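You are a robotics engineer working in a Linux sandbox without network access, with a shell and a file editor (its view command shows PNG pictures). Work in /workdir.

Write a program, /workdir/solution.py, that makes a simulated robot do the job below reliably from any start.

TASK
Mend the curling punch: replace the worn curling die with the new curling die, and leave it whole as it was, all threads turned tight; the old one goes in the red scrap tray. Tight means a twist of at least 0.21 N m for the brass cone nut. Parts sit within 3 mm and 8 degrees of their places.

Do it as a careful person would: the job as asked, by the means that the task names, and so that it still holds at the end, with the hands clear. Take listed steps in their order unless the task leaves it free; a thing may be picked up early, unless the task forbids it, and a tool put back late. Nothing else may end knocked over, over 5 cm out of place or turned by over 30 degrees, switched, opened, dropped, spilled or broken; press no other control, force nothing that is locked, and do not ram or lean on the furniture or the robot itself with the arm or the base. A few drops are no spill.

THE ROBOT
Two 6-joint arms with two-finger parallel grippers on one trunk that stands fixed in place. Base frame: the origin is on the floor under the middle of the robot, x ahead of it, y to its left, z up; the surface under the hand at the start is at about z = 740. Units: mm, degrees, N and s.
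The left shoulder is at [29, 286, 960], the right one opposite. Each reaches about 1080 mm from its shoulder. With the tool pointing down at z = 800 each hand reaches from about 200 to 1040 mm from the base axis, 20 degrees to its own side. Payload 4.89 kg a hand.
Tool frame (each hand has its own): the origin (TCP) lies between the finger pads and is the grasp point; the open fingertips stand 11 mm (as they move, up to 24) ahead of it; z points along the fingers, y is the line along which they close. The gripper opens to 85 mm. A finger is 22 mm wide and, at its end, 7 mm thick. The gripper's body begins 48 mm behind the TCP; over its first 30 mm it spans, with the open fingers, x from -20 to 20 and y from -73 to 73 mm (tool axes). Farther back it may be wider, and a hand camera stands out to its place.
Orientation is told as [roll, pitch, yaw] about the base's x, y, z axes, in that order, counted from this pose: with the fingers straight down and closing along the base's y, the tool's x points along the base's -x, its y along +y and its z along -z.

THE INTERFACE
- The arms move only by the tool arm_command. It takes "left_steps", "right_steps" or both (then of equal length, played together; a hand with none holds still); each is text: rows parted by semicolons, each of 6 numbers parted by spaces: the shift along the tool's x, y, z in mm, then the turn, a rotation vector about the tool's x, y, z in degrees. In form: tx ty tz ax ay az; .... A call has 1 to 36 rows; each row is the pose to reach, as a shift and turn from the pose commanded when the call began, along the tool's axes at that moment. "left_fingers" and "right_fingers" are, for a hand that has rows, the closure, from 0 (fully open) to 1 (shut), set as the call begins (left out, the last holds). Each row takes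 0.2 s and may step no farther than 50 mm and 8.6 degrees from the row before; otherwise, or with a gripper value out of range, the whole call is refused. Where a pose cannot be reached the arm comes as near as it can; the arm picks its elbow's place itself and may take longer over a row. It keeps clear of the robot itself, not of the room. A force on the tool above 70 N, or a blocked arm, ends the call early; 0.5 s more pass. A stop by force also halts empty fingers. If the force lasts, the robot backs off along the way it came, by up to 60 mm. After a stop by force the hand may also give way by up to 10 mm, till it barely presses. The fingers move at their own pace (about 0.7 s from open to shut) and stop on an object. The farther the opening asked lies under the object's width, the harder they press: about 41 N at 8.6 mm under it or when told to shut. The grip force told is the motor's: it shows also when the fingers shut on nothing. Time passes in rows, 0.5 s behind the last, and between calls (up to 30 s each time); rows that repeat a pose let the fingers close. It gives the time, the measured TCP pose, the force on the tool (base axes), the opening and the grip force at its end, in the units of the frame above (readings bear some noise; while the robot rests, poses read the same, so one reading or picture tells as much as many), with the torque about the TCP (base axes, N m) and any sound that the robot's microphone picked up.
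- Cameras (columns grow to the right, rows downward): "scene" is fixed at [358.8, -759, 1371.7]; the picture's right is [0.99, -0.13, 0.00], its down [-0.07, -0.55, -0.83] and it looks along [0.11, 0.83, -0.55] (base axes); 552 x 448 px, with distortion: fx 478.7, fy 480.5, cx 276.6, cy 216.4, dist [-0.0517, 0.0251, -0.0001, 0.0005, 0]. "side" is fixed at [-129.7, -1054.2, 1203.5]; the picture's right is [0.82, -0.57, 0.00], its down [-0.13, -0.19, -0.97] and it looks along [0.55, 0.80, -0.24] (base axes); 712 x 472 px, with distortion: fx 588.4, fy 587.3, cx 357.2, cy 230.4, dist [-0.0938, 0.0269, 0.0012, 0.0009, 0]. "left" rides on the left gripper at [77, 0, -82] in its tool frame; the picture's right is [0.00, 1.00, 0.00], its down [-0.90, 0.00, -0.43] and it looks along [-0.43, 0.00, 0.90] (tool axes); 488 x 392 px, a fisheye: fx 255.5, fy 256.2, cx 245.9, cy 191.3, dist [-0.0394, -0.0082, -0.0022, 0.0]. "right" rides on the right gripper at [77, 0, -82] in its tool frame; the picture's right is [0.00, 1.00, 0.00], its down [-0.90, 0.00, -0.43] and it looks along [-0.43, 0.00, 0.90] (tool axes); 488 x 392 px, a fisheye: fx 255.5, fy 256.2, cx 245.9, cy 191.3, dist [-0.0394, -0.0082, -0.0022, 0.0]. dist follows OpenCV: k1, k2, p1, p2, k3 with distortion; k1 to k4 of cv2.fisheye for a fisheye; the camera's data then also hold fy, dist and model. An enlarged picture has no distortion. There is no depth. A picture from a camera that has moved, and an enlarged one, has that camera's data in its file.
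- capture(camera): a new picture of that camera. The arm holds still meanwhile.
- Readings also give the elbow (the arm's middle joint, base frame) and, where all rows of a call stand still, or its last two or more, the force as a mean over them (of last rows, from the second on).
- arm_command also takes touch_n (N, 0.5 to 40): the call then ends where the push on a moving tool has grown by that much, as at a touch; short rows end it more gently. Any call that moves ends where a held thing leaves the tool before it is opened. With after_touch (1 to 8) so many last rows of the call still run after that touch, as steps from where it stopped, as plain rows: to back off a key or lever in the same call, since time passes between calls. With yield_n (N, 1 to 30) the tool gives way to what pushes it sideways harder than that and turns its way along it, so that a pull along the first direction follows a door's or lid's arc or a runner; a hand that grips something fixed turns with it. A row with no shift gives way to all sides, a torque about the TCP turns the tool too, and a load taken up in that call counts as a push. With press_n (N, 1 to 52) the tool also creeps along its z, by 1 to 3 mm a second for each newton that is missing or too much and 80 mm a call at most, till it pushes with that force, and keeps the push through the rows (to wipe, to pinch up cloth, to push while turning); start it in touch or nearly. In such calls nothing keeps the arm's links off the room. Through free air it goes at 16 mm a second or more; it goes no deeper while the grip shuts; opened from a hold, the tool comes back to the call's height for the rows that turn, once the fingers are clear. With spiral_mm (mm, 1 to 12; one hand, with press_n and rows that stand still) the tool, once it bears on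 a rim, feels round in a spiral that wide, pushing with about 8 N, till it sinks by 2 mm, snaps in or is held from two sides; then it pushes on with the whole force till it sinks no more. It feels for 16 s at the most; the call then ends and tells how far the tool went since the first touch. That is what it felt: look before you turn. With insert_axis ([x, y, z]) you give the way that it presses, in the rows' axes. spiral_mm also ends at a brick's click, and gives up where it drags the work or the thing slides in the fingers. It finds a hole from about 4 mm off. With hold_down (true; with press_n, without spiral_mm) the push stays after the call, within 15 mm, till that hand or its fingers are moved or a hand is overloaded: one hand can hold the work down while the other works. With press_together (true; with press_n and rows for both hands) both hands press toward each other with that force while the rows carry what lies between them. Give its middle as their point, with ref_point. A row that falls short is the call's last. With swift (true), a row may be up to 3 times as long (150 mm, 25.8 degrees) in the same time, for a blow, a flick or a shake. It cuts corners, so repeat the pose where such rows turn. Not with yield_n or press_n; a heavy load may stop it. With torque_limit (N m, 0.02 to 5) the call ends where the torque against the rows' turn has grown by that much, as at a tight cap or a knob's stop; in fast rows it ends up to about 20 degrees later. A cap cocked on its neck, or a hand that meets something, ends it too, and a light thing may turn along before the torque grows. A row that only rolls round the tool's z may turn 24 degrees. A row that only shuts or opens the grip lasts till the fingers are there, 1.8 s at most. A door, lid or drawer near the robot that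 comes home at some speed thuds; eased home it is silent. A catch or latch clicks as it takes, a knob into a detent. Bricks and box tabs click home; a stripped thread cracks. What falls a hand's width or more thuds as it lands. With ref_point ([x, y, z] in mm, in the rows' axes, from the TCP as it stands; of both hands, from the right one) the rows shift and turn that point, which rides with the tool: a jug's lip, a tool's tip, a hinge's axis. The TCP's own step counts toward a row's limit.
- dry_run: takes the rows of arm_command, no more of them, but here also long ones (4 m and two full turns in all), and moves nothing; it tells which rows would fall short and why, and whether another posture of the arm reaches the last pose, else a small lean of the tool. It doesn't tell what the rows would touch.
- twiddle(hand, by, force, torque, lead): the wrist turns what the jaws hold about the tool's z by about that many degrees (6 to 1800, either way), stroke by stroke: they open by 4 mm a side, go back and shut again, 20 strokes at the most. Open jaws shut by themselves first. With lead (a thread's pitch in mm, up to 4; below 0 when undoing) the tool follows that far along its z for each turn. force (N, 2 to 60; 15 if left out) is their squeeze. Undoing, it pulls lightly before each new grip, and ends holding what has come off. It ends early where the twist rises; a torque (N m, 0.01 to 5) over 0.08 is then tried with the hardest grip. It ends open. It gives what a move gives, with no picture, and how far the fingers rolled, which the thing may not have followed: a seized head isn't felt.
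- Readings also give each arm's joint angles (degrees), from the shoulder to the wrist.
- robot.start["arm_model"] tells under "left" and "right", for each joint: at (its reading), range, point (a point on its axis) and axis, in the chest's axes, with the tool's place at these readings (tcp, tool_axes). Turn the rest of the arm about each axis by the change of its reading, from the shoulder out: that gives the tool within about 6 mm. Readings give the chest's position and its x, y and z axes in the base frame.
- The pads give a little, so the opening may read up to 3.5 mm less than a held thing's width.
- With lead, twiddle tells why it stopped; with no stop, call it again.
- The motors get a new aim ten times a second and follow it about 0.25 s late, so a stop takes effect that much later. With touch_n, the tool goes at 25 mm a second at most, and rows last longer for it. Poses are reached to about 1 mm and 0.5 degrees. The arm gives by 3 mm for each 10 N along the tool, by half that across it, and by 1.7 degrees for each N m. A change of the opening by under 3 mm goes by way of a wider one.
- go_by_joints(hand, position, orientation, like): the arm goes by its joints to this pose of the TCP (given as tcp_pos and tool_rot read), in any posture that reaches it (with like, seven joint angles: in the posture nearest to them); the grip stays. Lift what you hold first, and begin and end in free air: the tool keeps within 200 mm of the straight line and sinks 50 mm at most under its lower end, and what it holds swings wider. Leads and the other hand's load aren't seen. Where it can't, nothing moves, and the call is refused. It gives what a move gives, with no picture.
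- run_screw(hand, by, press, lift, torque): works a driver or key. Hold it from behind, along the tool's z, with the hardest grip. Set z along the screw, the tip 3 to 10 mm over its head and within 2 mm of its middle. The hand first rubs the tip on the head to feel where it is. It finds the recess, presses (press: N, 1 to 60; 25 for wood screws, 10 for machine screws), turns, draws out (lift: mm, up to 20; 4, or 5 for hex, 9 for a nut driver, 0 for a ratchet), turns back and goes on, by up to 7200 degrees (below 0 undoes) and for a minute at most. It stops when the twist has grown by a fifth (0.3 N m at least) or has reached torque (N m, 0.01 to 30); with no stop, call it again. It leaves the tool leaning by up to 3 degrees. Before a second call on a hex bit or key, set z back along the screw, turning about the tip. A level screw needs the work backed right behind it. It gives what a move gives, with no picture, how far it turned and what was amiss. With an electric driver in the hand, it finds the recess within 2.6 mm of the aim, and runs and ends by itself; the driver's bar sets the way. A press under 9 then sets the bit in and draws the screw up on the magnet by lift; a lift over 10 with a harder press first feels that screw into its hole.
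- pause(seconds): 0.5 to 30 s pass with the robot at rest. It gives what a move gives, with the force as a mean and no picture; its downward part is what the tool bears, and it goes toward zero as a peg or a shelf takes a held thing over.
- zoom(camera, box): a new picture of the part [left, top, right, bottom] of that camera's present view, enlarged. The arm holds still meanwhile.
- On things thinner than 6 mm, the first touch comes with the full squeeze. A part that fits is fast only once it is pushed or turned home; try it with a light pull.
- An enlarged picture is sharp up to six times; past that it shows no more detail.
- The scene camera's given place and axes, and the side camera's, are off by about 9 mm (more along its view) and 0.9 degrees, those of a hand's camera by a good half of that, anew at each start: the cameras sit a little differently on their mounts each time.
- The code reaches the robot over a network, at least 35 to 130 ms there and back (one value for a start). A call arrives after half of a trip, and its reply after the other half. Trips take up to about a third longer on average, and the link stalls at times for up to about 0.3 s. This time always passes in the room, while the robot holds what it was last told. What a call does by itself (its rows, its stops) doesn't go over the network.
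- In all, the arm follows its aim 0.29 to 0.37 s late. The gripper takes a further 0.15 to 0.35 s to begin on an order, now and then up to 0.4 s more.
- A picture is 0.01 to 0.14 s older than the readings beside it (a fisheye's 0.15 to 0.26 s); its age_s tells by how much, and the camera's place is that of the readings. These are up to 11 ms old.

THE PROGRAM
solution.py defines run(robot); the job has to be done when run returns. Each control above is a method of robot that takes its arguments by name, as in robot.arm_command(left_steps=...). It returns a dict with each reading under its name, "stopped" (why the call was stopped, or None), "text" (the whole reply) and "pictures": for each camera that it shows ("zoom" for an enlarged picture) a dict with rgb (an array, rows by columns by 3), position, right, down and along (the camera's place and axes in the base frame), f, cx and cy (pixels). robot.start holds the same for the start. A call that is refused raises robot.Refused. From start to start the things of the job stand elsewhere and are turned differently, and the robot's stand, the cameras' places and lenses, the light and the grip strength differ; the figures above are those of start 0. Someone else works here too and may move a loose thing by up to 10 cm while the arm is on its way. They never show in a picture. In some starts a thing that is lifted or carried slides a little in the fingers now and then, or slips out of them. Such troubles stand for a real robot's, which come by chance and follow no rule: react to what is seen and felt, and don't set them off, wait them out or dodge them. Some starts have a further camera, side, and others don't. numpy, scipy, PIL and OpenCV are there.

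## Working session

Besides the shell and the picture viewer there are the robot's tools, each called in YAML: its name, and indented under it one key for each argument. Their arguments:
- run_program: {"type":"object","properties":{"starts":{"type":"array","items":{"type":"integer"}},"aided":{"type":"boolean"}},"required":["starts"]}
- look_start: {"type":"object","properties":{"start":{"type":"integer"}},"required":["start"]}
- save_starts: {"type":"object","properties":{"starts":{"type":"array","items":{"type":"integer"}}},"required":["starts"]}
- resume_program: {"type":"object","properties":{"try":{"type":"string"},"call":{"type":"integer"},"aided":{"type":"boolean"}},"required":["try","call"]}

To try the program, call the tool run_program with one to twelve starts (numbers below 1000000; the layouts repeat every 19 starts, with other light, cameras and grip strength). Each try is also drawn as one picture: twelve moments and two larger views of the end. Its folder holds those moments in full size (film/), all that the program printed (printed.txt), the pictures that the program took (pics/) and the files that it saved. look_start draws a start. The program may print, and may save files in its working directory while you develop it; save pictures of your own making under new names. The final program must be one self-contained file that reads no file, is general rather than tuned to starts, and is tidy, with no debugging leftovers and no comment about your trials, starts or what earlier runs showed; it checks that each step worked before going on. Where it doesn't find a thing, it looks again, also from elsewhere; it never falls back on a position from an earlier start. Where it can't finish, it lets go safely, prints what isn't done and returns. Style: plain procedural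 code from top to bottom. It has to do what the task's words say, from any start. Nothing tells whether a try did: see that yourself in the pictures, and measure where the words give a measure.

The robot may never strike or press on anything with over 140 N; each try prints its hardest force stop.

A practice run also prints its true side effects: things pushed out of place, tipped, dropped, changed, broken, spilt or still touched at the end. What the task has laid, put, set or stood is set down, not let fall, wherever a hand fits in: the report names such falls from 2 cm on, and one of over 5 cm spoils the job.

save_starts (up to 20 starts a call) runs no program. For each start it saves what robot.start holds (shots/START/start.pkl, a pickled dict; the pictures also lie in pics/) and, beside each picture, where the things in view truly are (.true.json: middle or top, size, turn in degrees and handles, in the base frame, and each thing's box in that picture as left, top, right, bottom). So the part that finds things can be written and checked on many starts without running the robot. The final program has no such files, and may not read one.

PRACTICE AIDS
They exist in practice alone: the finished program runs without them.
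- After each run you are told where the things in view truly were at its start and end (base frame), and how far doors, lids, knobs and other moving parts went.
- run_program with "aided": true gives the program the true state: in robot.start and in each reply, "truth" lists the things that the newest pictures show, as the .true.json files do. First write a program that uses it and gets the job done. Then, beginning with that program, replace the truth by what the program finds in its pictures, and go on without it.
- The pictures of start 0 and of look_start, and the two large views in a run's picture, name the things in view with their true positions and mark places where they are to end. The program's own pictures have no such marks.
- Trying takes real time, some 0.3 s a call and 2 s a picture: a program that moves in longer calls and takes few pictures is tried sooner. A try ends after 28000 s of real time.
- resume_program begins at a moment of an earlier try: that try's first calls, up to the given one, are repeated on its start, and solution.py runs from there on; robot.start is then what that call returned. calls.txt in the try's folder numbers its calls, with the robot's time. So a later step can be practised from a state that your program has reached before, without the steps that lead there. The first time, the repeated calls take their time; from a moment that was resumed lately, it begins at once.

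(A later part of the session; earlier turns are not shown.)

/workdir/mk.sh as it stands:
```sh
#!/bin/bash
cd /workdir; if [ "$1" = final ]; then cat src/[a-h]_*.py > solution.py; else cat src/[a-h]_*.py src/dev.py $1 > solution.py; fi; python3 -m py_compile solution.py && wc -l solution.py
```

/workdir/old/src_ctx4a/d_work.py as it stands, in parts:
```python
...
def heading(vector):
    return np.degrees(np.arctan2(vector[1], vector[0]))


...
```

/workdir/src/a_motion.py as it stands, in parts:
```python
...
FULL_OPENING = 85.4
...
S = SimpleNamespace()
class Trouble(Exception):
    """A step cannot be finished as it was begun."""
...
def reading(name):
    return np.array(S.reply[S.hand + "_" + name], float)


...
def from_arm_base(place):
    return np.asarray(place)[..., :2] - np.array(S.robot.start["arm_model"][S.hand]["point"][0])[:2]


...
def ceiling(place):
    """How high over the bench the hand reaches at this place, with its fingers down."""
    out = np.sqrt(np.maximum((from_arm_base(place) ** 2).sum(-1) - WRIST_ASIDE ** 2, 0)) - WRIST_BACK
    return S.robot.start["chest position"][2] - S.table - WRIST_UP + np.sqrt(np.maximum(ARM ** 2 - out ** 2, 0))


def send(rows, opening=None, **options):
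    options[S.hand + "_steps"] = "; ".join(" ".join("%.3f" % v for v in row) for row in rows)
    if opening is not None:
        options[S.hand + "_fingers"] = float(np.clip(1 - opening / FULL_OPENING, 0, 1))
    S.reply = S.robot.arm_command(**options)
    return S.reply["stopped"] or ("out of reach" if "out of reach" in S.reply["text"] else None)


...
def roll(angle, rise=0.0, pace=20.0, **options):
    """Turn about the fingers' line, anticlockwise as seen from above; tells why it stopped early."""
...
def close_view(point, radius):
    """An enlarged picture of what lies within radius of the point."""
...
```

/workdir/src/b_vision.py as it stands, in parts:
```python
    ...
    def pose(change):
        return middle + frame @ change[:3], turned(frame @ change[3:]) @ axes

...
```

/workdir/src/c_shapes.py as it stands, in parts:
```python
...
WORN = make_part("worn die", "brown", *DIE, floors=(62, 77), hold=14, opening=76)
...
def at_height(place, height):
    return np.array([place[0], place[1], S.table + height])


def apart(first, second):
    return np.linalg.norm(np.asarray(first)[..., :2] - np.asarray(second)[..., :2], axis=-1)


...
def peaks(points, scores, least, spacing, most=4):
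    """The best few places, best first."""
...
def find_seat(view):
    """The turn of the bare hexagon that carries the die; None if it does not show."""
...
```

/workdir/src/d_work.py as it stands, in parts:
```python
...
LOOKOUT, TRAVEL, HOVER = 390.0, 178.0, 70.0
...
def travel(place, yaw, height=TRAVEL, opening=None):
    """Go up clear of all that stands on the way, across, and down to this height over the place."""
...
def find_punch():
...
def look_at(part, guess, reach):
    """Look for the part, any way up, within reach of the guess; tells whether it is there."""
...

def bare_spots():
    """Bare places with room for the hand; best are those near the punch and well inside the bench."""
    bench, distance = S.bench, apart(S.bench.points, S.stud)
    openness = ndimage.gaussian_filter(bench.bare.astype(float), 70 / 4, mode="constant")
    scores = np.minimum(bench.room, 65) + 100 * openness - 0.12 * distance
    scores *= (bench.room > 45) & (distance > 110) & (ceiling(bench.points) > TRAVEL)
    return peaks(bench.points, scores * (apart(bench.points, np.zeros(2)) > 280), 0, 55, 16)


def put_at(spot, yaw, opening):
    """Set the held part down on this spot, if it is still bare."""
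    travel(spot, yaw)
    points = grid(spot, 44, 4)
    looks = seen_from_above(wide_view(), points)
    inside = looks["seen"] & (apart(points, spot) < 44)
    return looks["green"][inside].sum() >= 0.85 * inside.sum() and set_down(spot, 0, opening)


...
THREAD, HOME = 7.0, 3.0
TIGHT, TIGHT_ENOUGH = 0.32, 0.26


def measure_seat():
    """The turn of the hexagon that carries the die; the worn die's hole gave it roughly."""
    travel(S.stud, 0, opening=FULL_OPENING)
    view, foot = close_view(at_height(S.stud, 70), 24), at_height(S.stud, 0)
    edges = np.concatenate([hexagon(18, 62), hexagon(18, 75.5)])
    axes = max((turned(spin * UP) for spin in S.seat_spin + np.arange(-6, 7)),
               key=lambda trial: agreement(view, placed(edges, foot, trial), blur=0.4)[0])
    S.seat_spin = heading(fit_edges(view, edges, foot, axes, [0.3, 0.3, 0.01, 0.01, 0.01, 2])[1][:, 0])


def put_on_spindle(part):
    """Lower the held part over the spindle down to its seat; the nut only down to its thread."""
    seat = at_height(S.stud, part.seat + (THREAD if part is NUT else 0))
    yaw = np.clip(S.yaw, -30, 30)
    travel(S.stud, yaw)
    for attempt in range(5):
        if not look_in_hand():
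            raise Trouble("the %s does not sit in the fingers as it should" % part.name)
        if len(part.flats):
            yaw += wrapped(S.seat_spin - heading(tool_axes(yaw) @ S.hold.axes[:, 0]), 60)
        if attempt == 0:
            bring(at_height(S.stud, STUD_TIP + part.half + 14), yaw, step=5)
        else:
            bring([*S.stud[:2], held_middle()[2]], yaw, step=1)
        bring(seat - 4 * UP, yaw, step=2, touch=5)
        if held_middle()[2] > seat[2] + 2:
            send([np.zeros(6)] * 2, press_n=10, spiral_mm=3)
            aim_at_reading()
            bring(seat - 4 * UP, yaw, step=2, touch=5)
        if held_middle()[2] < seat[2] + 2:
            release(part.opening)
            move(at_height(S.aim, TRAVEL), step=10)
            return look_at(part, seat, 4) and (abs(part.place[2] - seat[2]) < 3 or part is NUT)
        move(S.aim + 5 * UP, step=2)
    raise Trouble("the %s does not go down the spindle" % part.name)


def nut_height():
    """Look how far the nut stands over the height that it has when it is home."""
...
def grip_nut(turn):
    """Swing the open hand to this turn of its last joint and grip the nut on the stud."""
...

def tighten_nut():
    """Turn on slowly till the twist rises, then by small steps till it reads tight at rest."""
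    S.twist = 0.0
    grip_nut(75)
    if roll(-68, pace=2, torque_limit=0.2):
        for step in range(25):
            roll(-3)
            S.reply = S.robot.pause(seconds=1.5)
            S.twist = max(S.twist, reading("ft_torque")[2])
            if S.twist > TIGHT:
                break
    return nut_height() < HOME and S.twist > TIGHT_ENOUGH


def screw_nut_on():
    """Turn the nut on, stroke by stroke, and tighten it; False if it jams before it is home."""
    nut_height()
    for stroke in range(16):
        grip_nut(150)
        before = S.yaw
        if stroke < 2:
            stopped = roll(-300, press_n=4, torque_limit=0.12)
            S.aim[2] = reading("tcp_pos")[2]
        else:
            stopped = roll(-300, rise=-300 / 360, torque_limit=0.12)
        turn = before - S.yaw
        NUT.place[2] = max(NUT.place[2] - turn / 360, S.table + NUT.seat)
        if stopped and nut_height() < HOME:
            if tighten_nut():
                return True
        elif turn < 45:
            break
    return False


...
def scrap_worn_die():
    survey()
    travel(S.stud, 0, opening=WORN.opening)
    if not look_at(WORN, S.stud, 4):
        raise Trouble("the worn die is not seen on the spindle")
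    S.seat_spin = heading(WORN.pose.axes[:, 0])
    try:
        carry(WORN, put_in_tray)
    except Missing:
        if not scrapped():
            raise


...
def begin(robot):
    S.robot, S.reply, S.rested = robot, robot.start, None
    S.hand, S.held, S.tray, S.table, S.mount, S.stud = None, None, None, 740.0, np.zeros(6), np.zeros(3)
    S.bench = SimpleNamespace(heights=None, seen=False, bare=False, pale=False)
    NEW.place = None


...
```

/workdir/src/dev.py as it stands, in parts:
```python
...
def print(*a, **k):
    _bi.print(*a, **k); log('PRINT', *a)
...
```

```bash
cd /workdir && python3 - <<'EOF'
p='/workdir/src/d_work.py'; s=open(p).read()
def rep(a,b):
    global s
    assert s.count(a)==1,(a,s.count(a))
    s=s.replace(a,b)
rep("TIGHT, TIGHT_ENOUGH = 0.32, 0.26","TIGHT, TIGHT_ENOUGH = 0.35, 0.27")
i=s.index('def tighten_nut'); j=s.index('def screw_nut_on')
s=s[:i]+'''def tighten_nut():
    """Turn on slowly till the twist rises, then by small steps till three of them in a row read tight."""
    S.twist, twists = 0.0, [0.0, 0.0]
    grip_nut(75)
    if roll(-68, pace=2, torque_limit=0.2):
        while S.twist < TIGHT and len(twists) < 25:
            roll(-3)
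            twists.append(reading("ft_torque")[2])
            S.twist = max(S.twist, np.mean(twists[-3:]))
    return nut_height() < HOME and S.twist > TIGHT_ENOUGH


'''+s[j:]
i=s.index('def measure_seat'); j=s.index('def put_on_spindle')
s=s[:i]+'''def measure_seat():
    for yaw in (0, 25, -25):
        travel(S.stud, yaw, opening=FULL_OPENING)
        S.seat_spin = find_seat(close_view(at_height(S.stud, 70), 24))
        if S.seat_spin is not None:
            return
    raise Trouble("the bare seat of the die is not seen")


'''+s[j:]
rep('''    travel(S.stud, 0, opening=WORN.opening)
    if not look_at(WORN, S.stud, 4):
        raise Trouble("the worn die is not seen on the spindle")
    S.seat_spin = heading(WORN.pose.axes[:, 0])
''','')
i=s.index('def bare_spots'); j=s.index('def put_at')
s=s[:i]+'''def bare_spots():
    """Bare places with room for the hand; best are those near the punch, well inside the bench and the reach."""
    bench, distance = S.bench, apart(S.bench.points, S.stud)
    openness = ndimage.gaussian_filter(bench.bare.astype(float), 70 / 4, mode="constant")
    margin = body_margin(bench.points)
    scores = np.minimum(bench.room, 65) + 100 * openness - 0.12 * distance + 0.4 * np.minimum(margin, 100)
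    usable = (bench.room > 45) & (distance > 110) & (margin > 20) & (ceiling(bench.points) > TRAVEL)
    return peaks(bench.points, scores * usable, 0, 55, 16)


'''+s[j:]
open(p,'w').write(s)
p='/workdir/src/a_motion.py'; s=open(p).read()
rep('''def send(rows''','''def body_margin(place):
    """How much nearer to the trunk or to the arm's base the hand could still come down to the bench."""
    return np.minimum(np.asarray(place)[..., 0] - 235, np.linalg.norm(from_arm_base(place), axis=-1) - 280)


def send(rows''')
open(p,'w').write(s)
EOF
cat > src/x_twist.py <<'EOF'

def _loose(tag):
    nut_height(); grip_nut(-75); ts = []
    for k in range(22):
        roll(3); ts.append(reading('ft_torque')[2])
    print(tag, 'grip', reading('gripper_force'), ' '.join('%.2f' % t for t in ts)); nut_height()
    grip_nut(-150); roll(300, rise=300 / 360); nut_height()
def _run(robot):
    begin(robot); find_punch()
    _loose('FACTORY')
    for k in range(2):
        for stroke in range(4):
            grip_nut(150)
            if roll(-300, rise=-300 / 360, torque_limit=0.12) and nut_height() < HOME and tighten_nut(): break
        print('twist', S.twist)
        _loose('OURS')
EOF
./mk.sh src/x_twist.py; cat t15.py | head -30
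```

```text
1358 solution.py
# maps, spots, guesses on the saved survey pictures
from ana import *
ims=[]
for f in sys.argv[1:]:
    d,n=f.split(':'); fs=[g for g in sorted(glob.glob('runs/%s/v*.pkl'%d)) if 'lookouts' in pickle.load(open(g,'rb'))['who']]
    v=load(fs[int(n)]); S.bench=SimpleNamespace(heights=None, seen=False, bare=False, pale=False); S.tray=find_tray(v); map_bench(v); S.yaw=0
    sp=bare_spots(); b=S.bench
    im=sample(v.rgb,project(v,b.points)).astype(np.float32); im[...,0]=np.maximum(im[...,0]*0.6,b.heights*0.94); im=cv2.resize(im,None,fx=2.5,fy=2.5).astype(np.uint8)
    px=lambda q:(int((q[1]-S.stud[1]+380)/4*2.5),int((q[0]-S.stud[0]+380)/4*2.5))
    for k,q in enumerate(sp): cv2.putText(im,str(k),px(q),0,0.4,(255,255,0),1)
    for p,c in ((NUT,'n'),(CONE,'c'),(NEW,'d'),(WORN,'w')):
        for k,q in enumerate(part_guesses(v,p)): cv2.putText(im,c+str(k),px(q),0,0.4,(0,255,255),1)
    import ana; ana.within_reach=lambda poses:True; t0=time.time()
    tp=list(turning_places(NEW)); print(f,S.hand,len(tp),'%.1fs'%(time.time()-t0),[(int(s[0]),int(s[1]),int(y)) for s,y in tp[:5]])
    for s,y in tp[:40]: cv2.line(im,px(s),px(s+30*np.array([np.cos(np.radians(y)),np.sin(np.radians(y)),0])),(255,0,255),1)
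    cv2.putText(im,f,(3,12),0,0.5,(255,255,255),1); ims.append(im)
save(ims,'pics/m.png',4)
```

run_program:
  starts: [36,37]
  aided: true

```text
start 36: the program ran to its end; ended at 334 s after 230 calls; force stops 0; side effects: none; picture: runs/020_start36/film.png
truly, at the start (base frame, mm): new curling die middle [461.0, 149.0, 748.0], turned -130.0 degrees; nylon pilot cone middle [435.0, 10.0, 835.0], turned -90.0 degrees; brass cone nut middle [435.0, 10.0, 861.0], turned -90.0 degrees; worn curling die middle [435.0, 10.0, 810.0], turned -90.0 degrees; red scrap tray top [414.0, -121.0, 744.0], turned -100.0 degrees; curling punch leaflet middle [636.0, 72.0, 873.0], turned -95.0 degrees; brass ejector middle [587.0, 395.0, 774.0], turned -90.0 degrees; brass ejector middle [645.0, 395.0, 774.0], turned -90.0 degrees; brass ejector middle [529.0, 395.0, 774.0], turned -90.0 degrees; brass ejector middle [703.0, 395.0, 774.0], turned -90.0 degrees; brass ejector middle [761.0, 395.0, 774.0], turned -90.0 degrees; red scrap tray middle [414.0, -121.0, 751.0], turned -100.0 degrees; nylon cup mould middle [545.0, 478.0, 764.0], turned -90.0 degrees; nylon cup mould middle [642.0, 478.0, 764.0], turned -90.0 degrees; five-cup stack middle [650.0, -380.0, 773.0], turned -140.0 degrees; blue clamp bell middle [745.0, 474.0, 765.0], turned -90.0 degrees
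truly, at the end (base frame, mm): new curling die middle [461.0, 149.0, 748.0], turned -130.0 degrees; nylon pilot cone middle [435.0, 10.0, 835.0], turned -90.0 degrees; brass cone nut middle [435.0, 10.0, 862.0], turned -119.0 degrees; worn curling die middle [435.0, 10.0, 810.0], turned -90.0 degrees; red scrap tray top [414.0, -121.0, 744.0], turned -100.0 degrees; red scrap tray middle [414.0, -121.0, 751.0], turned -100.0 degrees; curling punch leaflet middle [636.0, 72.0, 873.0], turned -95.0 degrees; five-cup stack middle [620.0, -475.0, 773.0], turned -70.0 degrees; brass ejector middle [529.0, 395.0, 774.0], turned -90.0 degrees; five-cup stack middle [650.0, -380.0, 773.0], turned -140.0 degrees; brass ejector middle [587.0, 395.0, 774.0], turned -90.0 degrees; five-cup stack middle [725.0, -465.0, 773.0], turned -15.0 degrees
FACTORY grip 31.0 -0.12 -0.11 -0.06 0.00 -0.02 -0.05 -0.05 0.01 -0.03 -0.01 -0.06 -0.03 -0.03 -0.01 -0.02 -0.01 -0.06 0.00 -0.05 -0.05 -0.03 -0.01
twist 0.36999999999999994
OURS grip 31.4 -0.29 -0.24 -0.32 -0.23 -0.19 -0.18 -0.24 -0.13 -0.18 -0.16 -0.07 -0.10 -0.04 -0.07 0.04 -0.04 0.01 -0.05 -0.03 -0.01 -0.02 -0.05
twist 0.38999999999999996
OURS grip 31.0 -0.39 -0.29 -0.26 -0.30 -0.20 -0.24 -0.21 -0.21 -0.19 -0.11 -0.17 -0.05 -0.14 -0.02 -0.06 -0.02 0.02 -0.02 -0.04 0.00 -0.02 -0.06
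robot time 334.0 real 483

start 37: the program ran to its end; ended at 312 s after 225 calls; force stops 0; side effects: none; picture: runs/020_start37/film.png
truly, at the start (base frame, mm): new curling die middle [385.0, 159.0, 748.0], turned 111.0 degrees; nylon pilot cone middle [385.0, 10.0, 835.0], turned -90.0 degrees; brass cone nut middle [385.0, 10.0, 861.0], turned -90.0 degrees; worn curling die middle [385.0, 10.0, 810.0], turned -90.0 degrees; red scrap tray top [301.0, -118.0, 744.0], turned -111.0 degrees; curling punch leaflet middle [581.0, 88.0, 873.0], turned -97.0 degrees; brass ejector middle [537.0, 395.0, 774.0], turned -90.0 degrees; brass ejector middle [595.0, 395.0, 774.0], turned -90.0 degrees; brass ejector middle [479.0, 395.0, 774.0], turned -90.0 degrees; brass ejector middle [653.0, 395.0, 774.0], turned -90.0 degrees; brass ejector middle [711.0, 395.0, 774.0], turned -90.0 degrees; five-cup stack middle [600.0, -380.0, 773.0], turned -140.0 degrees; nylon cup mould middle [592.0, 478.0, 764.0], turned -90.0 degrees; nylon cup mould middle [495.0, 478.0, 764.0], turned -90.0 degrees; five-cup stack middle [705.0, -370.0, 773.0], turned -90.0 degrees
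truly, at the end (base frame, mm): new curling die middle [385.0, 159.0, 748.0], turned 111.0 degrees; nylon pilot cone middle [385.0, 10.0, 835.0], turned -90.0 degrees; brass cone nut middle [385.0, 10.0, 862.0], turned -120.0 degrees; worn curling die middle [385.0, 10.0, 810.0], turned -90.0 degrees; red scrap tray top [301.0, -118.0, 744.0], turned -111.0 degrees; curling punch leaflet middle [581.0, 88.0, 873.0], turned -97.0 degrees; red scrap tray middle [301.0, -118.0, 751.0], turned -111.0 degrees; five-cup stack middle [570.0, -475.0, 773.0], turned -70.0 degrees; five-cup stack middle [600.0, -380.0, 773.0], turned -140.0 degrees; brass ejector middle [479.0, 395.0, 774.0], turned -90.0 degrees; five-cup stack middle [675.0, -465.0, 773.0], turned -15.0 degrees; brass ejector middle [537.0, 395.0, 774.0], turned -90.0 degrees
FACTORY grip 36.2 -0.10 -0.04 -0.10 -0.06 0.01 0.01 -0.04 0.00 -0.03 -0.05 -0.07 -0.04 -0.03 -0.05 -0.04 -0.04 -0.05 -0.02 -0.02 0.00 -0.05 -0.01
twist 0.35333333333333333
OURS grip 35.4 -0.16 -0.20 -0.29 -0.29 -0.25 -0.25 -0.21 -0.22 -0.16 -0.17 -0.09 -0.15 -0.07 -0.08 -0.11 -0.06 -0.07 -0.02 -0.02 -0.03 -0.06 -0.02
twist 0.3733333333333333
OURS grip 35.6 -0.33 -0.25 -0.33 -0.28 -0.28 -0.22 -0.24 -0.12 -0.14 -0.05 -0.14 -0.12 -0.08 -0.11 -0.08 -0.08 -0.03 -0.04 -0.05 -0.05 0.00 -0.07
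robot time 311.9 real 451
```

```bash
cd /workdir && for s in 36 37; do grep -E "zoom.*nut_height" runs/020_start$s/log.txt | awk '{w=$3; sub(/close_view<nut_height</,"",w); for(i=1;i<=NF;i++) if($i=="brass") printf "%s %s z%s %s\n",$1,w,$(i+3),$(i+4)}' | tr '\n' ';'; echo; grep "roll<tighten" runs/020_start$s/log.txt | grep -o "T=\[[^]]*\]" | awk -F', ' '{printf "%s ", $3}' | tr -d ']'; echo; done
```

```text
#34 close_view<nut_height z861 y-90;#64 close_view<nut_height z861 y-24;#73 close_view<nut_height z862 y-84;#86 close_view<nut_height z861 y-97;#109 tighten_nut z861 y-119;#113 close_view<nut_height z861 y-119;#143 close_view<nut_height z861 y-57;#152 close_view<nut_height z862 y-117;#165 close_view<nut_height z861 y-86;#187 tighten_nut z861 y-124;#191 close_view<nut_height z861 y-124;#221 close_view<nut_height z861 y-58;#230 close_view<nut_height z862 y-119;
-0.22 0.2 0.15 0.19 0.24 0.3 0.26 0.23 0.2 0.16 0.2 0.28 0.38 0.38 0.35 -0.18 0.2 0.19 0.22 0.22 0.25 0.34 0.26 0.32 0.36 0.3 0.35 0.39 0.43 
#34 close_view<nut_height z861 y-90;#64 close_view<nut_height z861 y-24;#73 close_view<nut_height z862 y-84;#86 close_view<nut_height z861 y-88;#105 tighten_nut z861 y-118;#109 close_view<nut_height z861 y-118;#139 close_view<nut_height z861 y-60;#148 close_view<nut_height z862 y-120;#161 close_view<nut_height z861 y-84;#182 tighten_nut z861 y-124;#186 close_view<nut_height z861 y-124;#216 close_view<nut_height z861 y-60;#225 close_view<nut_height z862 y-120;
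-0.05 0.2 0.17 0.15 0.21 0.23 0.25 0.32 0.34 0.38 0.34 -0.12 0.19 0.19 0.17 0.23 0.22 0.3 0.28 0.32 0.33 0.27 0.42 0.43 
```

```bash
cd /workdir && python3 t15.py 018_start34:1 018_start31:1 018_start32:1 018_start33:1 018_start35:1 018_start37:1 017_start23:1 017_start21:1 2>&1 | cut -c1-150
```

```text
018_start34:1 left 25 5.9s [(417, 288, 105), (417, 344, -75), (417, 344, 29), (417, 344, 44), (417, 344, 135)]
018_start31:1 right 41 5.6s [(485, 134, 134), (437, 102, -45), (433, 158, 180), (433, 158, 195), (433, 158, -45)]
018_start32:1 left 33 5.7s [(381, 214, -120), (353, 270, -105), (353, 270, 120), (353, 270, 135), (381, 214, 105)]
018_start33:1 left 50 6.0s [(446, 353, -105), (446, 353, 60), (446, 353, 75), (446, 353, 90), (450, 297, 104)]
018_start35:1 right 13 7.1s [(385, 272, 134), (481, -167, 165), (329, 280, 180), (329, 280, 135), (329, 280, 150)]
018_start37:1 left 25 4.1s [(425, 310, -105), (369, 302, -105), (369, 302, 30), (369, 302, 45), (369, 302, 60)]
017_start23:1 left 28 6.3s [(736, 166, 44), (736, 166, 119), (548, 2, -135), (784, 194, -150), (784, 194, -90)]
017_start21:1 left 59 6.1s [(417, 287, 119), (465, 315, 105), (465, 315, 90), (417, 343, -75), (417, 343, 45)]
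```

View /workdir/pics/m.png

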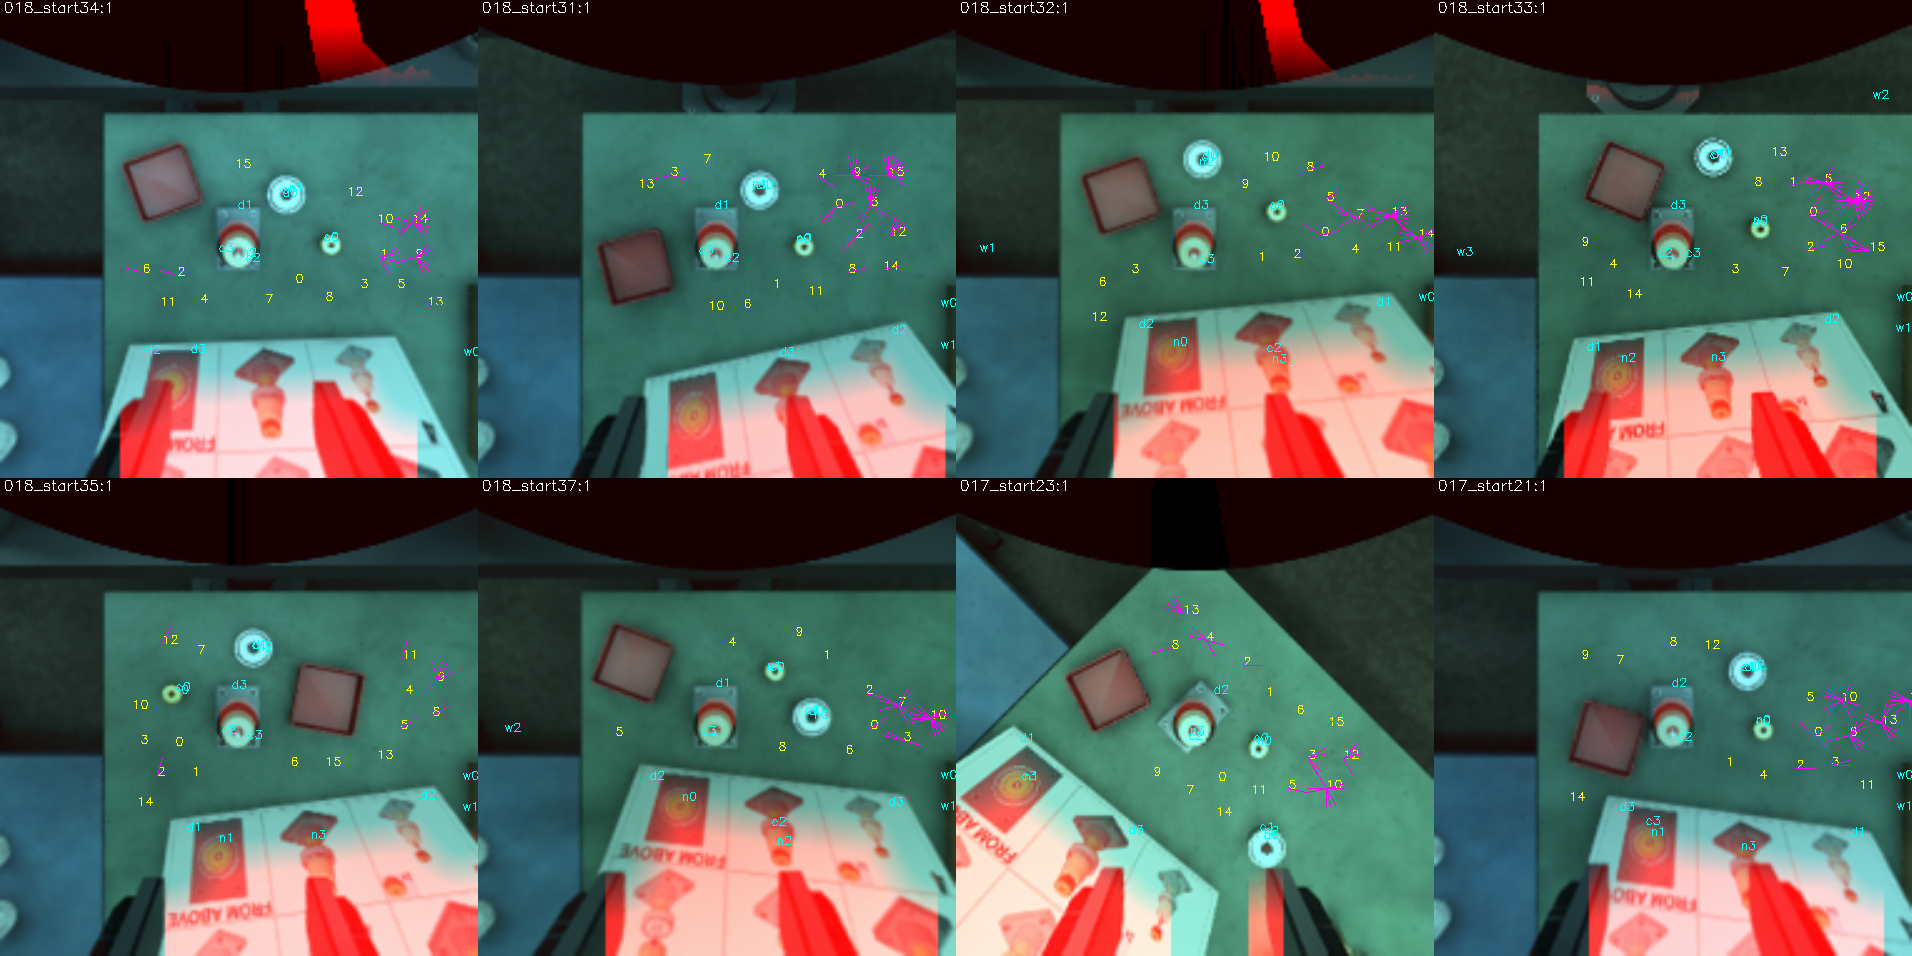

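```bash
cd /workdir && ./mk.sh
```

```text
1342 solution.py
```

run_program:
  starts: [31,34,39,40,41,42,43,44]
  aided: true

```text
start 31: the program ran to its end; ended at 998 s after 343 calls; force stops 0; side effects: none; picture: runs/021_start31/film.png
truly, at the start (base frame, mm): new curling die middle [408.0, -23.0, 748.0], turned -43.0 degrees; nylon pilot cone middle [485.0, -90.0, 835.0], turned -90.0 degrees; brass cone nut middle [485.0, -90.0, 861.0], turned -90.0 degrees; worn curling die middle [485.0, -90.0, 810.0], turned -90.0 degrees; red scrap tray top [528.0, -214.0, 744.0], turned -76.0 degrees; brass ejector middle [579.0, 295.0, 774.0], turned -90.0 degrees; brass ejector middle [637.0, 295.0, 774.0], turned -90.0 degrees; curling punch leaflet middle [756.0, 25.0, 873.0], turned -77.0 degrees; brass ejector middle [695.0, 295.0, 774.0], turned -90.0 degrees; brass ejector middle [753.0, 295.0, 774.0], turned -90.0 degrees; nylon cup mould middle [595.0, 378.0, 764.0], turned -90.0 degrees; five-cup stack middle [700.0, -480.0, 773.0], turned -140.0 degrees; brass ejector middle [811.0, 295.0, 774.0], turned -90.0 degrees; nylon cup mould middle [692.0, 378.0, 764.0], turned -90.0 degrees; five-cup stack middle [670.0, -575.0, 773.0], turned -70.0 degrees; red scrap tray middle [528.0, -214.0, 751.0], turned -76.0 degrees
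truly, at the end (base frame, mm): new curling die middle [408.0, -23.0, 748.0], turned -43.0 degrees; nylon pilot cone middle [468.0, -31.0, 761.0], turned -150.0 degrees; brass cone nut middle [497.0, 46.0, 749.0], turned 155.0 degrees; worn curling die middle [485.0, -90.0, 810.0], turned -92.0 degrees; red scrap tray top [528.0, -214.0, 744.0], turned -76.0 degrees; nylon cup mould middle [595.0, 475.0, 764.0], turned -90.0 degrees; nylon cup mould middle [595.0, 378.0, 764.0], turned -90.0 degrees; brass ejector middle [579.0, 295.0, 774.0], turned -90.0 degrees; nylon cup mould middle [692.0, 475.0, 764.0], turned -90.0 degrees; brass ejector middle [637.0, 295.0, 774.0], turned -90.0 degrees; red scrap tray middle [528.0, -214.0, 751.0], turned -76.0 degrees
Trying again: the pilot cone slipped out of the fingers.
Trying again: a move was cut short (the arm fell short).
Trying again: a move was cut short (the arm fell short).
Trying again: a move was cut short (the arm fell short).
Trying again: a move was cut short (the arm fell short).
Trying again: a move was cut short (the arm fell short).
Trying again: a move was cut short (the arm fell short).
Stopped: a move was cut short (the arm fell short). Not done: take cone off, scrap worn die, fit new die, fit cone, fit and tighten nut, check scrap tray.
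robot time 997.8 real 1496

start 34: the program ran to its end; ended at 536 s after 295 calls; force stops 0; side effects: none; picture: runs/021_start34/film.png
truly, at the start (base frame, mm): new curling die middle [316.0, 135.0, 748.0], turned 111.0 degrees; nylon pilot cone middle [385.0, 60.0, 835.0], turned -90.0 degrees; brass cone nut middle [385.0, 60.0, 861.0], turned -90.0 degrees; worn curling die middle [385.0, 60.0, 810.0], turned -90.0 degrees; red scrap tray top [297.0, -56.0, 744.0], turned -70.0 degrees; brass ejector middle [595.0, 445.0, 774.0], turned -90.0 degrees; curling punch leaflet middle [643.0, 102.0, 873.0], turned -88.0 degrees; brass ejector middle [537.0, 445.0, 774.0], turned -90.0 degrees; brass ejector middle [653.0, 445.0, 774.0], turned -90.0 degrees; brass ejector middle [479.0, 445.0, 774.0], turned -90.0 degrees; brass ejector middle [711.0, 445.0, 774.0], turned -90.0 degrees; nylon cup mould middle [592.0, 528.0, 764.0], turned -90.0 degrees; blue clamp bell middle [695.0, 524.0, 765.0], turned -90.0 degrees; five-cup stack middle [600.0, -330.0, 773.0], turned -140.0 degrees; nylon cup mould middle [495.0, 528.0, 764.0], turned -90.0 degrees; five-cup stack middle [705.0, -320.0, 773.0], turned -90.0 degrees
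truly, at the end (base frame, mm): new curling die middle [385.0, 60.0, 810.0], turned 89.0 degrees; nylon pilot cone middle [385.0, 60.0, 835.0], turned -90.0 degrees; brass cone nut middle [385.0, 60.0, 861.0], turned 24.0 degrees; worn curling die middle [297.0, -58.0, 752.0], turned -117.0 degrees; red scrap tray top [297.0, -56.0, 744.0], turned -70.0 degrees; five-cup stack middle [570.0, -425.0, 773.0], turned -70.0 degrees; curling punch leaflet middle [643.0, 102.0, 873.0], turned -88.0 degrees; red scrap tray middle [297.0, -56.0, 751.0], turned -70.0 degrees; five-cup stack middle [600.0, -330.0, 773.0], turned -140.0 degrees; five-cup stack middle [675.0, -415.0, 773.0], turned -15.0 degrees
The punch is mended; the nut bore a twist of 0.38 N m.
robot time 536.1 real 716

start 39: the program ran to its end; ended at 540 s after 312 calls; force stops 0; side effects: none; picture: runs/021_start39/film.png
truly, at the start (base frame, mm): new curling die middle [413.0, 49.0, 748.0], turned -65.0 degrees; nylon pilot cone middle [385.0, -90.0, 835.0], turned -90.0 degrees; brass cone nut middle [385.0, -90.0, 861.0], turned -90.0 degrees; worn curling die middle [385.0, -90.0, 810.0], turned -90.0 degrees; red scrap tray top [383.0, -218.0, 744.0], turned -75.0 degrees; five-cup stack middle [600.0, -480.0, 773.0], turned -140.0 degrees; five-cup stack middle [675.0, -565.0, 773.0], turned -15.0 degrees; five-cup stack middle [705.0, -470.0, 773.0], turned -90.0 degrees; five-cup stack middle [570.0, -575.0, 773.0], turned -70.0 degrees; curling punch leaflet middle [650.0, -50.0, 873.0], turned -98.0 degrees; brass ejector middle [537.0, 295.0, 774.0], turned -90.0 degrees; brass ejector middle [595.0, 295.0, 774.0], turned -90.0 degrees; brass ejector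 middle [479.0, 295.0, 774.0], turned -90.0 degrees; brass ejector middle [653.0, 295.0, 774.0], turned -90.0 degrees; sleeving leaflet middle [874.0, -715.0, 873.0], turned -90.0 degrees; brass ejector middle [711.0, 295.0, 774.0], turned -90.0 degrees
truly, at the end (base frame, mm): new curling die middle [385.0, -90.0, 810.0], turned -91.0 degrees; nylon pilot cone middle [385.0, -90.0, 835.0], turned -93.0 degrees; brass cone nut middle [385.0, -90.0, 861.0], turned 89.0 degrees; worn curling die middle [383.0, -218.0, 752.0], turned -120.0 degrees; red scrap tray top [383.0, -218.0, 744.0], turned -75.0 degrees; nylon cup mould middle [495.0, 475.0, 764.0], turned -90.0 degrees; nylon cup mould middle [592.0, 475.0, 764.0], turned -90.0 degrees; nylon cup mould middle [495.0, 378.0, 764.0], turned -90.0 degrees; curling punch leaflet middle [650.0, -50.0, 873.0], turned -98.0 degrees; red scrap tray middle [383.0, -218.0, 751.0], turned -75.0 degrees; brass ejector middle [479.0, 295.0, 774.0], turned -90.0 degrees; brass ejector middle [537.0, 295.0, 774.0], turned -90.0 degrees; nylon cup mould middle [592.0, 378.0, 764.0], turned -90.0 degrees; brass ejector middle [595.0, 295.0, 774.0], turned -90.0 degrees; nylon cup mould middle [689.0, 475.0, 764.0], turned -90.0 degrees
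The punch is mended; the nut bore a twist of 0.35 N m.
robot time 540.4 real 755

start 40: the program ran to its end; ended at 583 s after 303 calls; force stops 0; side effects: none; picture: runs/021_start40/film.png
truly, at the start (base frame, mm): new curling die middle [313.0, 177.0, 748.0], turned 102.0 degrees; nylon pilot cone middle [385.0, 60.0, 835.0], turned -90.0 degrees; brass cone nut middle [385.0, 60.0, 861.0], turned -90.0 degrees; worn curling die middle [385.0, 60.0, 810.0], turned -90.0 degrees; red scrap tray top [418.0, -39.0, 744.0], turned -106.0 degrees; brass ejector middle [595.0, 445.0, 774.0], turned -90.0 degrees; brass ejector middle [653.0, 445.0, 774.0], turned -90.0 degrees; brass ejector middle [537.0, 445.0, 774.0], turned -90.0 degrees; brass ejector middle [711.0, 445.0, 774.0], turned -90.0 degrees; brass ejector middle [479.0, 445.0, 774.0], turned -90.0 degrees; curling punch leaflet middle [635.0, 153.0, 873.0], turned -98.0 degrees; blue clamp bell middle [695.0, 524.0, 765.0], turned -90.0 degrees; nylon cup mould middle [592.0, 528.0, 764.0], turned -90.0 degrees; nylon cup mould middle [495.0, 528.0, 764.0], turned -90.0 degrees; red scrap tray middle [418.0, -39.0, 751.0], turned -106.0 degrees; five-cup stack middle [600.0, -330.0, 773.0], turned -140.0 degrees
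truly, at the end (base frame, mm): new curling die middle [385.0, 60.0, 810.0], turned 90.0 degrees; nylon pilot cone middle [385.0, 60.0, 835.0], turned -77.0 degrees; brass cone nut middle [385.0, 60.0, 861.0], turned 117.0 degrees; worn curling die middle [419.0, -40.0, 752.0], turned -63.0 degrees; red scrap tray top [418.0, -39.0, 744.0], turned -106.0 degrees; five-cup stack middle [570.0, -425.0, 773.0], turned -70.0 degrees; red scrap tray middle [418.0, -39.0, 751.0], turned -106.0 degrees; curling punch leaflet middle [635.0, 153.0, 873.0], turned -98.0 degrees; five-cup stack middle [600.0, -330.0, 773.0], turned -140.0 degrees; five-cup stack middle [675.0, -415.0, 773.0], turned -15.0 degrees
The punch is mended; the nut bore a twist of 0.36 N m.
robot time 583.0 real 770

start 41: the program ran to its end; ended at 548 s after 304 calls; force stops 0; side effects: none; picture: runs/021_start41/film.png
truly, at the start (base frame, mm): new curling die middle [432.0, 70.0, 748.0], turned -169.0 degrees; nylon pilot cone middle [435.0, -40.0, 835.0], turned -90.0 degrees; brass cone nut middle [435.0, -40.0, 861.0], turned -90.0 degrees; worn curling die middle [435.0, -40.0, 810.0], turned -90.0 degrees; red scrap tray top [438.0, -169.0, 744.0], turned -87.0 degrees; red scrap tray middle [438.0, -169.0, 751.0], turned -87.0 degrees; brass ejector middle [529.0, 345.0, 774.0], turned -90.0 degrees; curling punch leaflet middle [662.0, 15.0, 873.0], turned -86.0 degrees; brass ejector middle [587.0, 345.0, 774.0], turned -90.0 degrees; five-cup stack middle [650.0, -430.0, 773.0], turned -140.0 degrees; brass ejector middle [645.0, 345.0, 774.0], turned -90.0 degrees; brass ejector middle [703.0, 345.0, 774.0], turned -90.0 degrees; five-cup stack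 middle [620.0, -525.0, 773.0], turned -70.0 degrees; five-cup stack middle [755.0, -420.0, 773.0], turned -90.0 degrees; brass ejector middle [761.0, 345.0, 774.0], turned -90.0 degrees; nylon cup mould middle [545.0, 428.0, 764.0], turned -90.0 degrees
truly, at the end (base frame, mm): new curling die middle [435.0, -40.0, 810.0], turned -151.0 degrees; nylon pilot cone middle [435.0, -40.0, 835.0], turned -77.0 degrees; brass cone nut middle [435.0, -40.0, 861.0], turned 109.0 degrees; worn curling die middle [439.0, -168.0, 752.0], turned -42.0 degrees; red scrap tray top [438.0, -169.0, 744.0], turned -87.0 degrees; nylon cup mould middle [545.0, 525.0, 764.0], turned -90.0 degrees; curling punch leaflet middle [662.0, 15.0, 873.0], turned -86.0 degrees; brass ejector middle [529.0, 345.0, 774.0], turned -90.0 degrees; nylon cup mould middle [545.0, 428.0, 764.0], turned -90.0 degrees; brass ejector middle [587.0, 345.0, 774.0], turned -90.0 degrees; red scrap tray middle [438.0, -169.0, 751.0], turned -87.0 degrees; nylon cup mould middle [642.0, 525.0, 764.0], turned -90.0 degrees; nylon cup mould middle [642.0, 428.0, 764.0], turned -90.0 degrees; brass ejector middle [645.0, 345.0, 774.0], turned -90.0 degrees
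The punch is mended; the nut bore a twist of 0.37 N m.
robot time 547.5 real 743

start 42: the program ran to its end; ended at 545 s after 307 calls; force stops 0; side effects: none; picture: runs/021_start42/film.png
truly, at the start (base frame, mm): new curling die middle [872.0, 95.0, 748.0], turned 146.0 degrees; nylon pilot cone middle [668.0, -18.0, 835.0], turned -135.0 degrees; brass cone nut middle [668.0, -18.0, 861.0], turned -135.0 degrees; worn curling die middle [668.0, -18.0, 810.0], turned -135.0 degrees; red scrap tray top [626.0, -151.0, 744.0], turned -153.0 degrees; five-cup stack middle [544.0, -446.0, 773.0], turned 175.0 degrees; five-cup stack middle [626.0, -513.0, 773.0], turned -135.0 degrees; five-cup stack middle [456.0, -492.0, 773.0], turned -115.0 degrees; red scrap tray middle [626.0, -151.0, 751.0], turned -153.0 degrees; five-cup stack middle [537.0, -559.0, 773.0], turned -60.0 degrees
truly, at the end (base frame, mm): new curling die middle [668.0, -18.0, 810.0], turned 164.0 degrees; nylon pilot cone middle [668.0, -18.0, 835.0], turned -152.0 degrees; brass cone nut middle [668.0, -18.0, 861.0], turned 56.0 degrees; worn curling die middle [626.0, -152.0, 752.0], turned -153.0 degrees; red scrap tray top [626.0, -151.0, 744.0], turned -153.0 degrees; five-cup stack middle [456.0, -492.0, 773.0], turned -115.0 degrees; five-cup stack middle [537.0, -559.0, 773.0], turned -60.0 degrees; five-cup stack middle [544.0, -446.0, 773.0], turned 175.0 degrees; five-cup stack middle [626.0, -513.0, 773.0], turned -135.0 degrees; red scrap tray middle [626.0, -151.0, 751.0], turned -153.0 degrees; curling punch leaflet middle [890.0, -201.0, 873.0], turned -129.0 degrees; sleeving leaflet middle [572.0, -805.0, 873.0], turned -135.0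 degrees
The punch is mended; the nut bore a twist of 0.40 N m.
robot time 545.4 real 752

start 43: the program ran to its end; ended at 618 s after 335 calls; force stops 0; side effects: none; picture: runs/021_start43/film.png
truly, at the start (base frame, mm): new curling die middle [532.0, 269.0, 748.0], turned 153.0 degrees; nylon pilot cone middle [435.0, 110.0, 835.0], turned -90.0 degrees; brass cone nut middle [435.0, 110.0, 861.0], turned -90.0 degrees; worn curling die middle [435.0, 110.0, 810.0], turned -90.0 degrees; red scrap tray top [468.0, -25.0, 744.0], turned -76.0 degrees; red scrap tray middle [468.0, -25.0, 751.0], turned -76.0 degrees; five-cup stack middle [650.0, -280.0, 773.0], turned -140.0 degrees; brass ejector middle [587.0, 495.0, 774.0], turned -90.0 degrees; brass ejector middle [529.0, 495.0, 774.0], turned -90.0 degrees; five-cup stack middle [755.0, -270.0, 773.0], turned -90.0 degrees; brass ejector middle [645.0, 495.0, 774.0], turned -90.0 degrees; five-cup stack middle [620.0, -375.0, 773.0], turned -70.0 degrees; brass ejector middle [703.0, 495.0, 774.0], turned -90.0 degrees; five-cup stack middle [725.0, -365.0, 773.0], turned -15.0 degrees; curling punch leaflet middle [720.0, 188.0, 873.0], turned -93.0 degrees; brass ejector middle [761.0, 495.0, 774.0], turned -90.0 degrees
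truly, at the end (base frame, mm): new curling die middle [435.0, 110.0, 810.0], turned 150.0 degrees; nylon pilot cone middle [435.0, 110.0, 835.0], turned -62.0 degrees; brass cone nut middle [435.0, 110.0, 861.0], turned 51.0 degrees; worn curling die middle [470.0, -25.0, 752.0], turned -120.0 degrees; red scrap tray top [468.0, -25.0, 744.0], turned -76.0 degrees; red scrap tray middle [468.0, -25.0, 751.0], turned -76.0 degrees; five-cup stack middle [620.0, -375.0, 773.0], turned -70.0 degrees; curling punch leaflet middle [720.0, 188.0, 873.0], turned -93.0 degrees
Trying again: the new die slipped out of the fingers.
Trying again: the new die slipped out of the fingers.
The punch is mended; the nut bore a twist of 0.36 N m.
robot time 617.6 real 814

start 44: the program ran to its end; ended at 579 s after 299 calls; force stops 0; side effects: none; picture: runs/021_start44/film.png
truly, at the start (base frame, mm): new curling die middle [459.0, 305.0, 748.0], turned -168.0 degrees; nylon pilot cone middle [385.0, 110.0, 835.0], turned -90.0 degrees; brass cone nut middle [385.0, 110.0, 861.0], turned -90.0 degrees; worn curling die middle [385.0, 110.0, 810.0], turned -90.0 degrees; red scrap tray top [351.0, 2.0, 744.0], turned -54.0 degrees; brass ejector middle [479.0, 495.0, 774.0], turned -90.0 degrees; five-cup stack middle [600.0, -280.0, 773.0], turned -140.0 degrees; curling punch leaflet middle [649.0, 232.0, 873.0], turned -95.0 degrees; brass ejector middle [537.0, 495.0, 774.0], turned -90.0 degrees; red scrap tray middle [351.0, 2.0, 751.0], turned -54.0 degrees; five-cup stack middle [705.0, -270.0, 773.0], turned -90.0 degrees; brass ejector middle [595.0, 495.0, 774.0], turned -90.0 degrees; nylon cup mould middle [495.0, 578.0, 764.0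], turned -90.0 degrees; brass ejector middle [653.0, 495.0, 774.0], turned -90.0 degrees; five-cup stack middle [570.0, -375.0, 773.0], turned -70.0 degrees; five-cup stack middle [675.0, -365.0, 773.0], turned -15.0 degrees
truly, at the end (base frame, mm): new curling die middle [385.0, 110.0, 810.0], turned -151.0 degrees; nylon pilot cone middle [385.0, 110.0, 835.0], turned -92.0 degrees; brass cone nut middle [385.0, 110.0, 861.0], turned 135.0 degrees; worn curling die middle [351.0, 1.0, 752.0], turned -99.0 degrees; red scrap tray top [351.0, 2.0, 744.0], turned -54.0 degrees; five-cup stack middle [570.0, -375.0, 773.0], turned -70.0 degrees; red scrap tray middle [351.0, 2.0, 751.0], turned -54.0 degrees; curling punch leaflet middle [649.0, 232.0, 873.0], turned -95.0 degrees; five-cup stack middle [675.0, -365.0, 773.0], turned -15.0 degrees; five-cup stack middle [600.0, -280.0, 773.0], turned -140.0 degrees
The punch is mended; the nut bore a twist of 0.38 N m.
robot time 579.0 real 778
```

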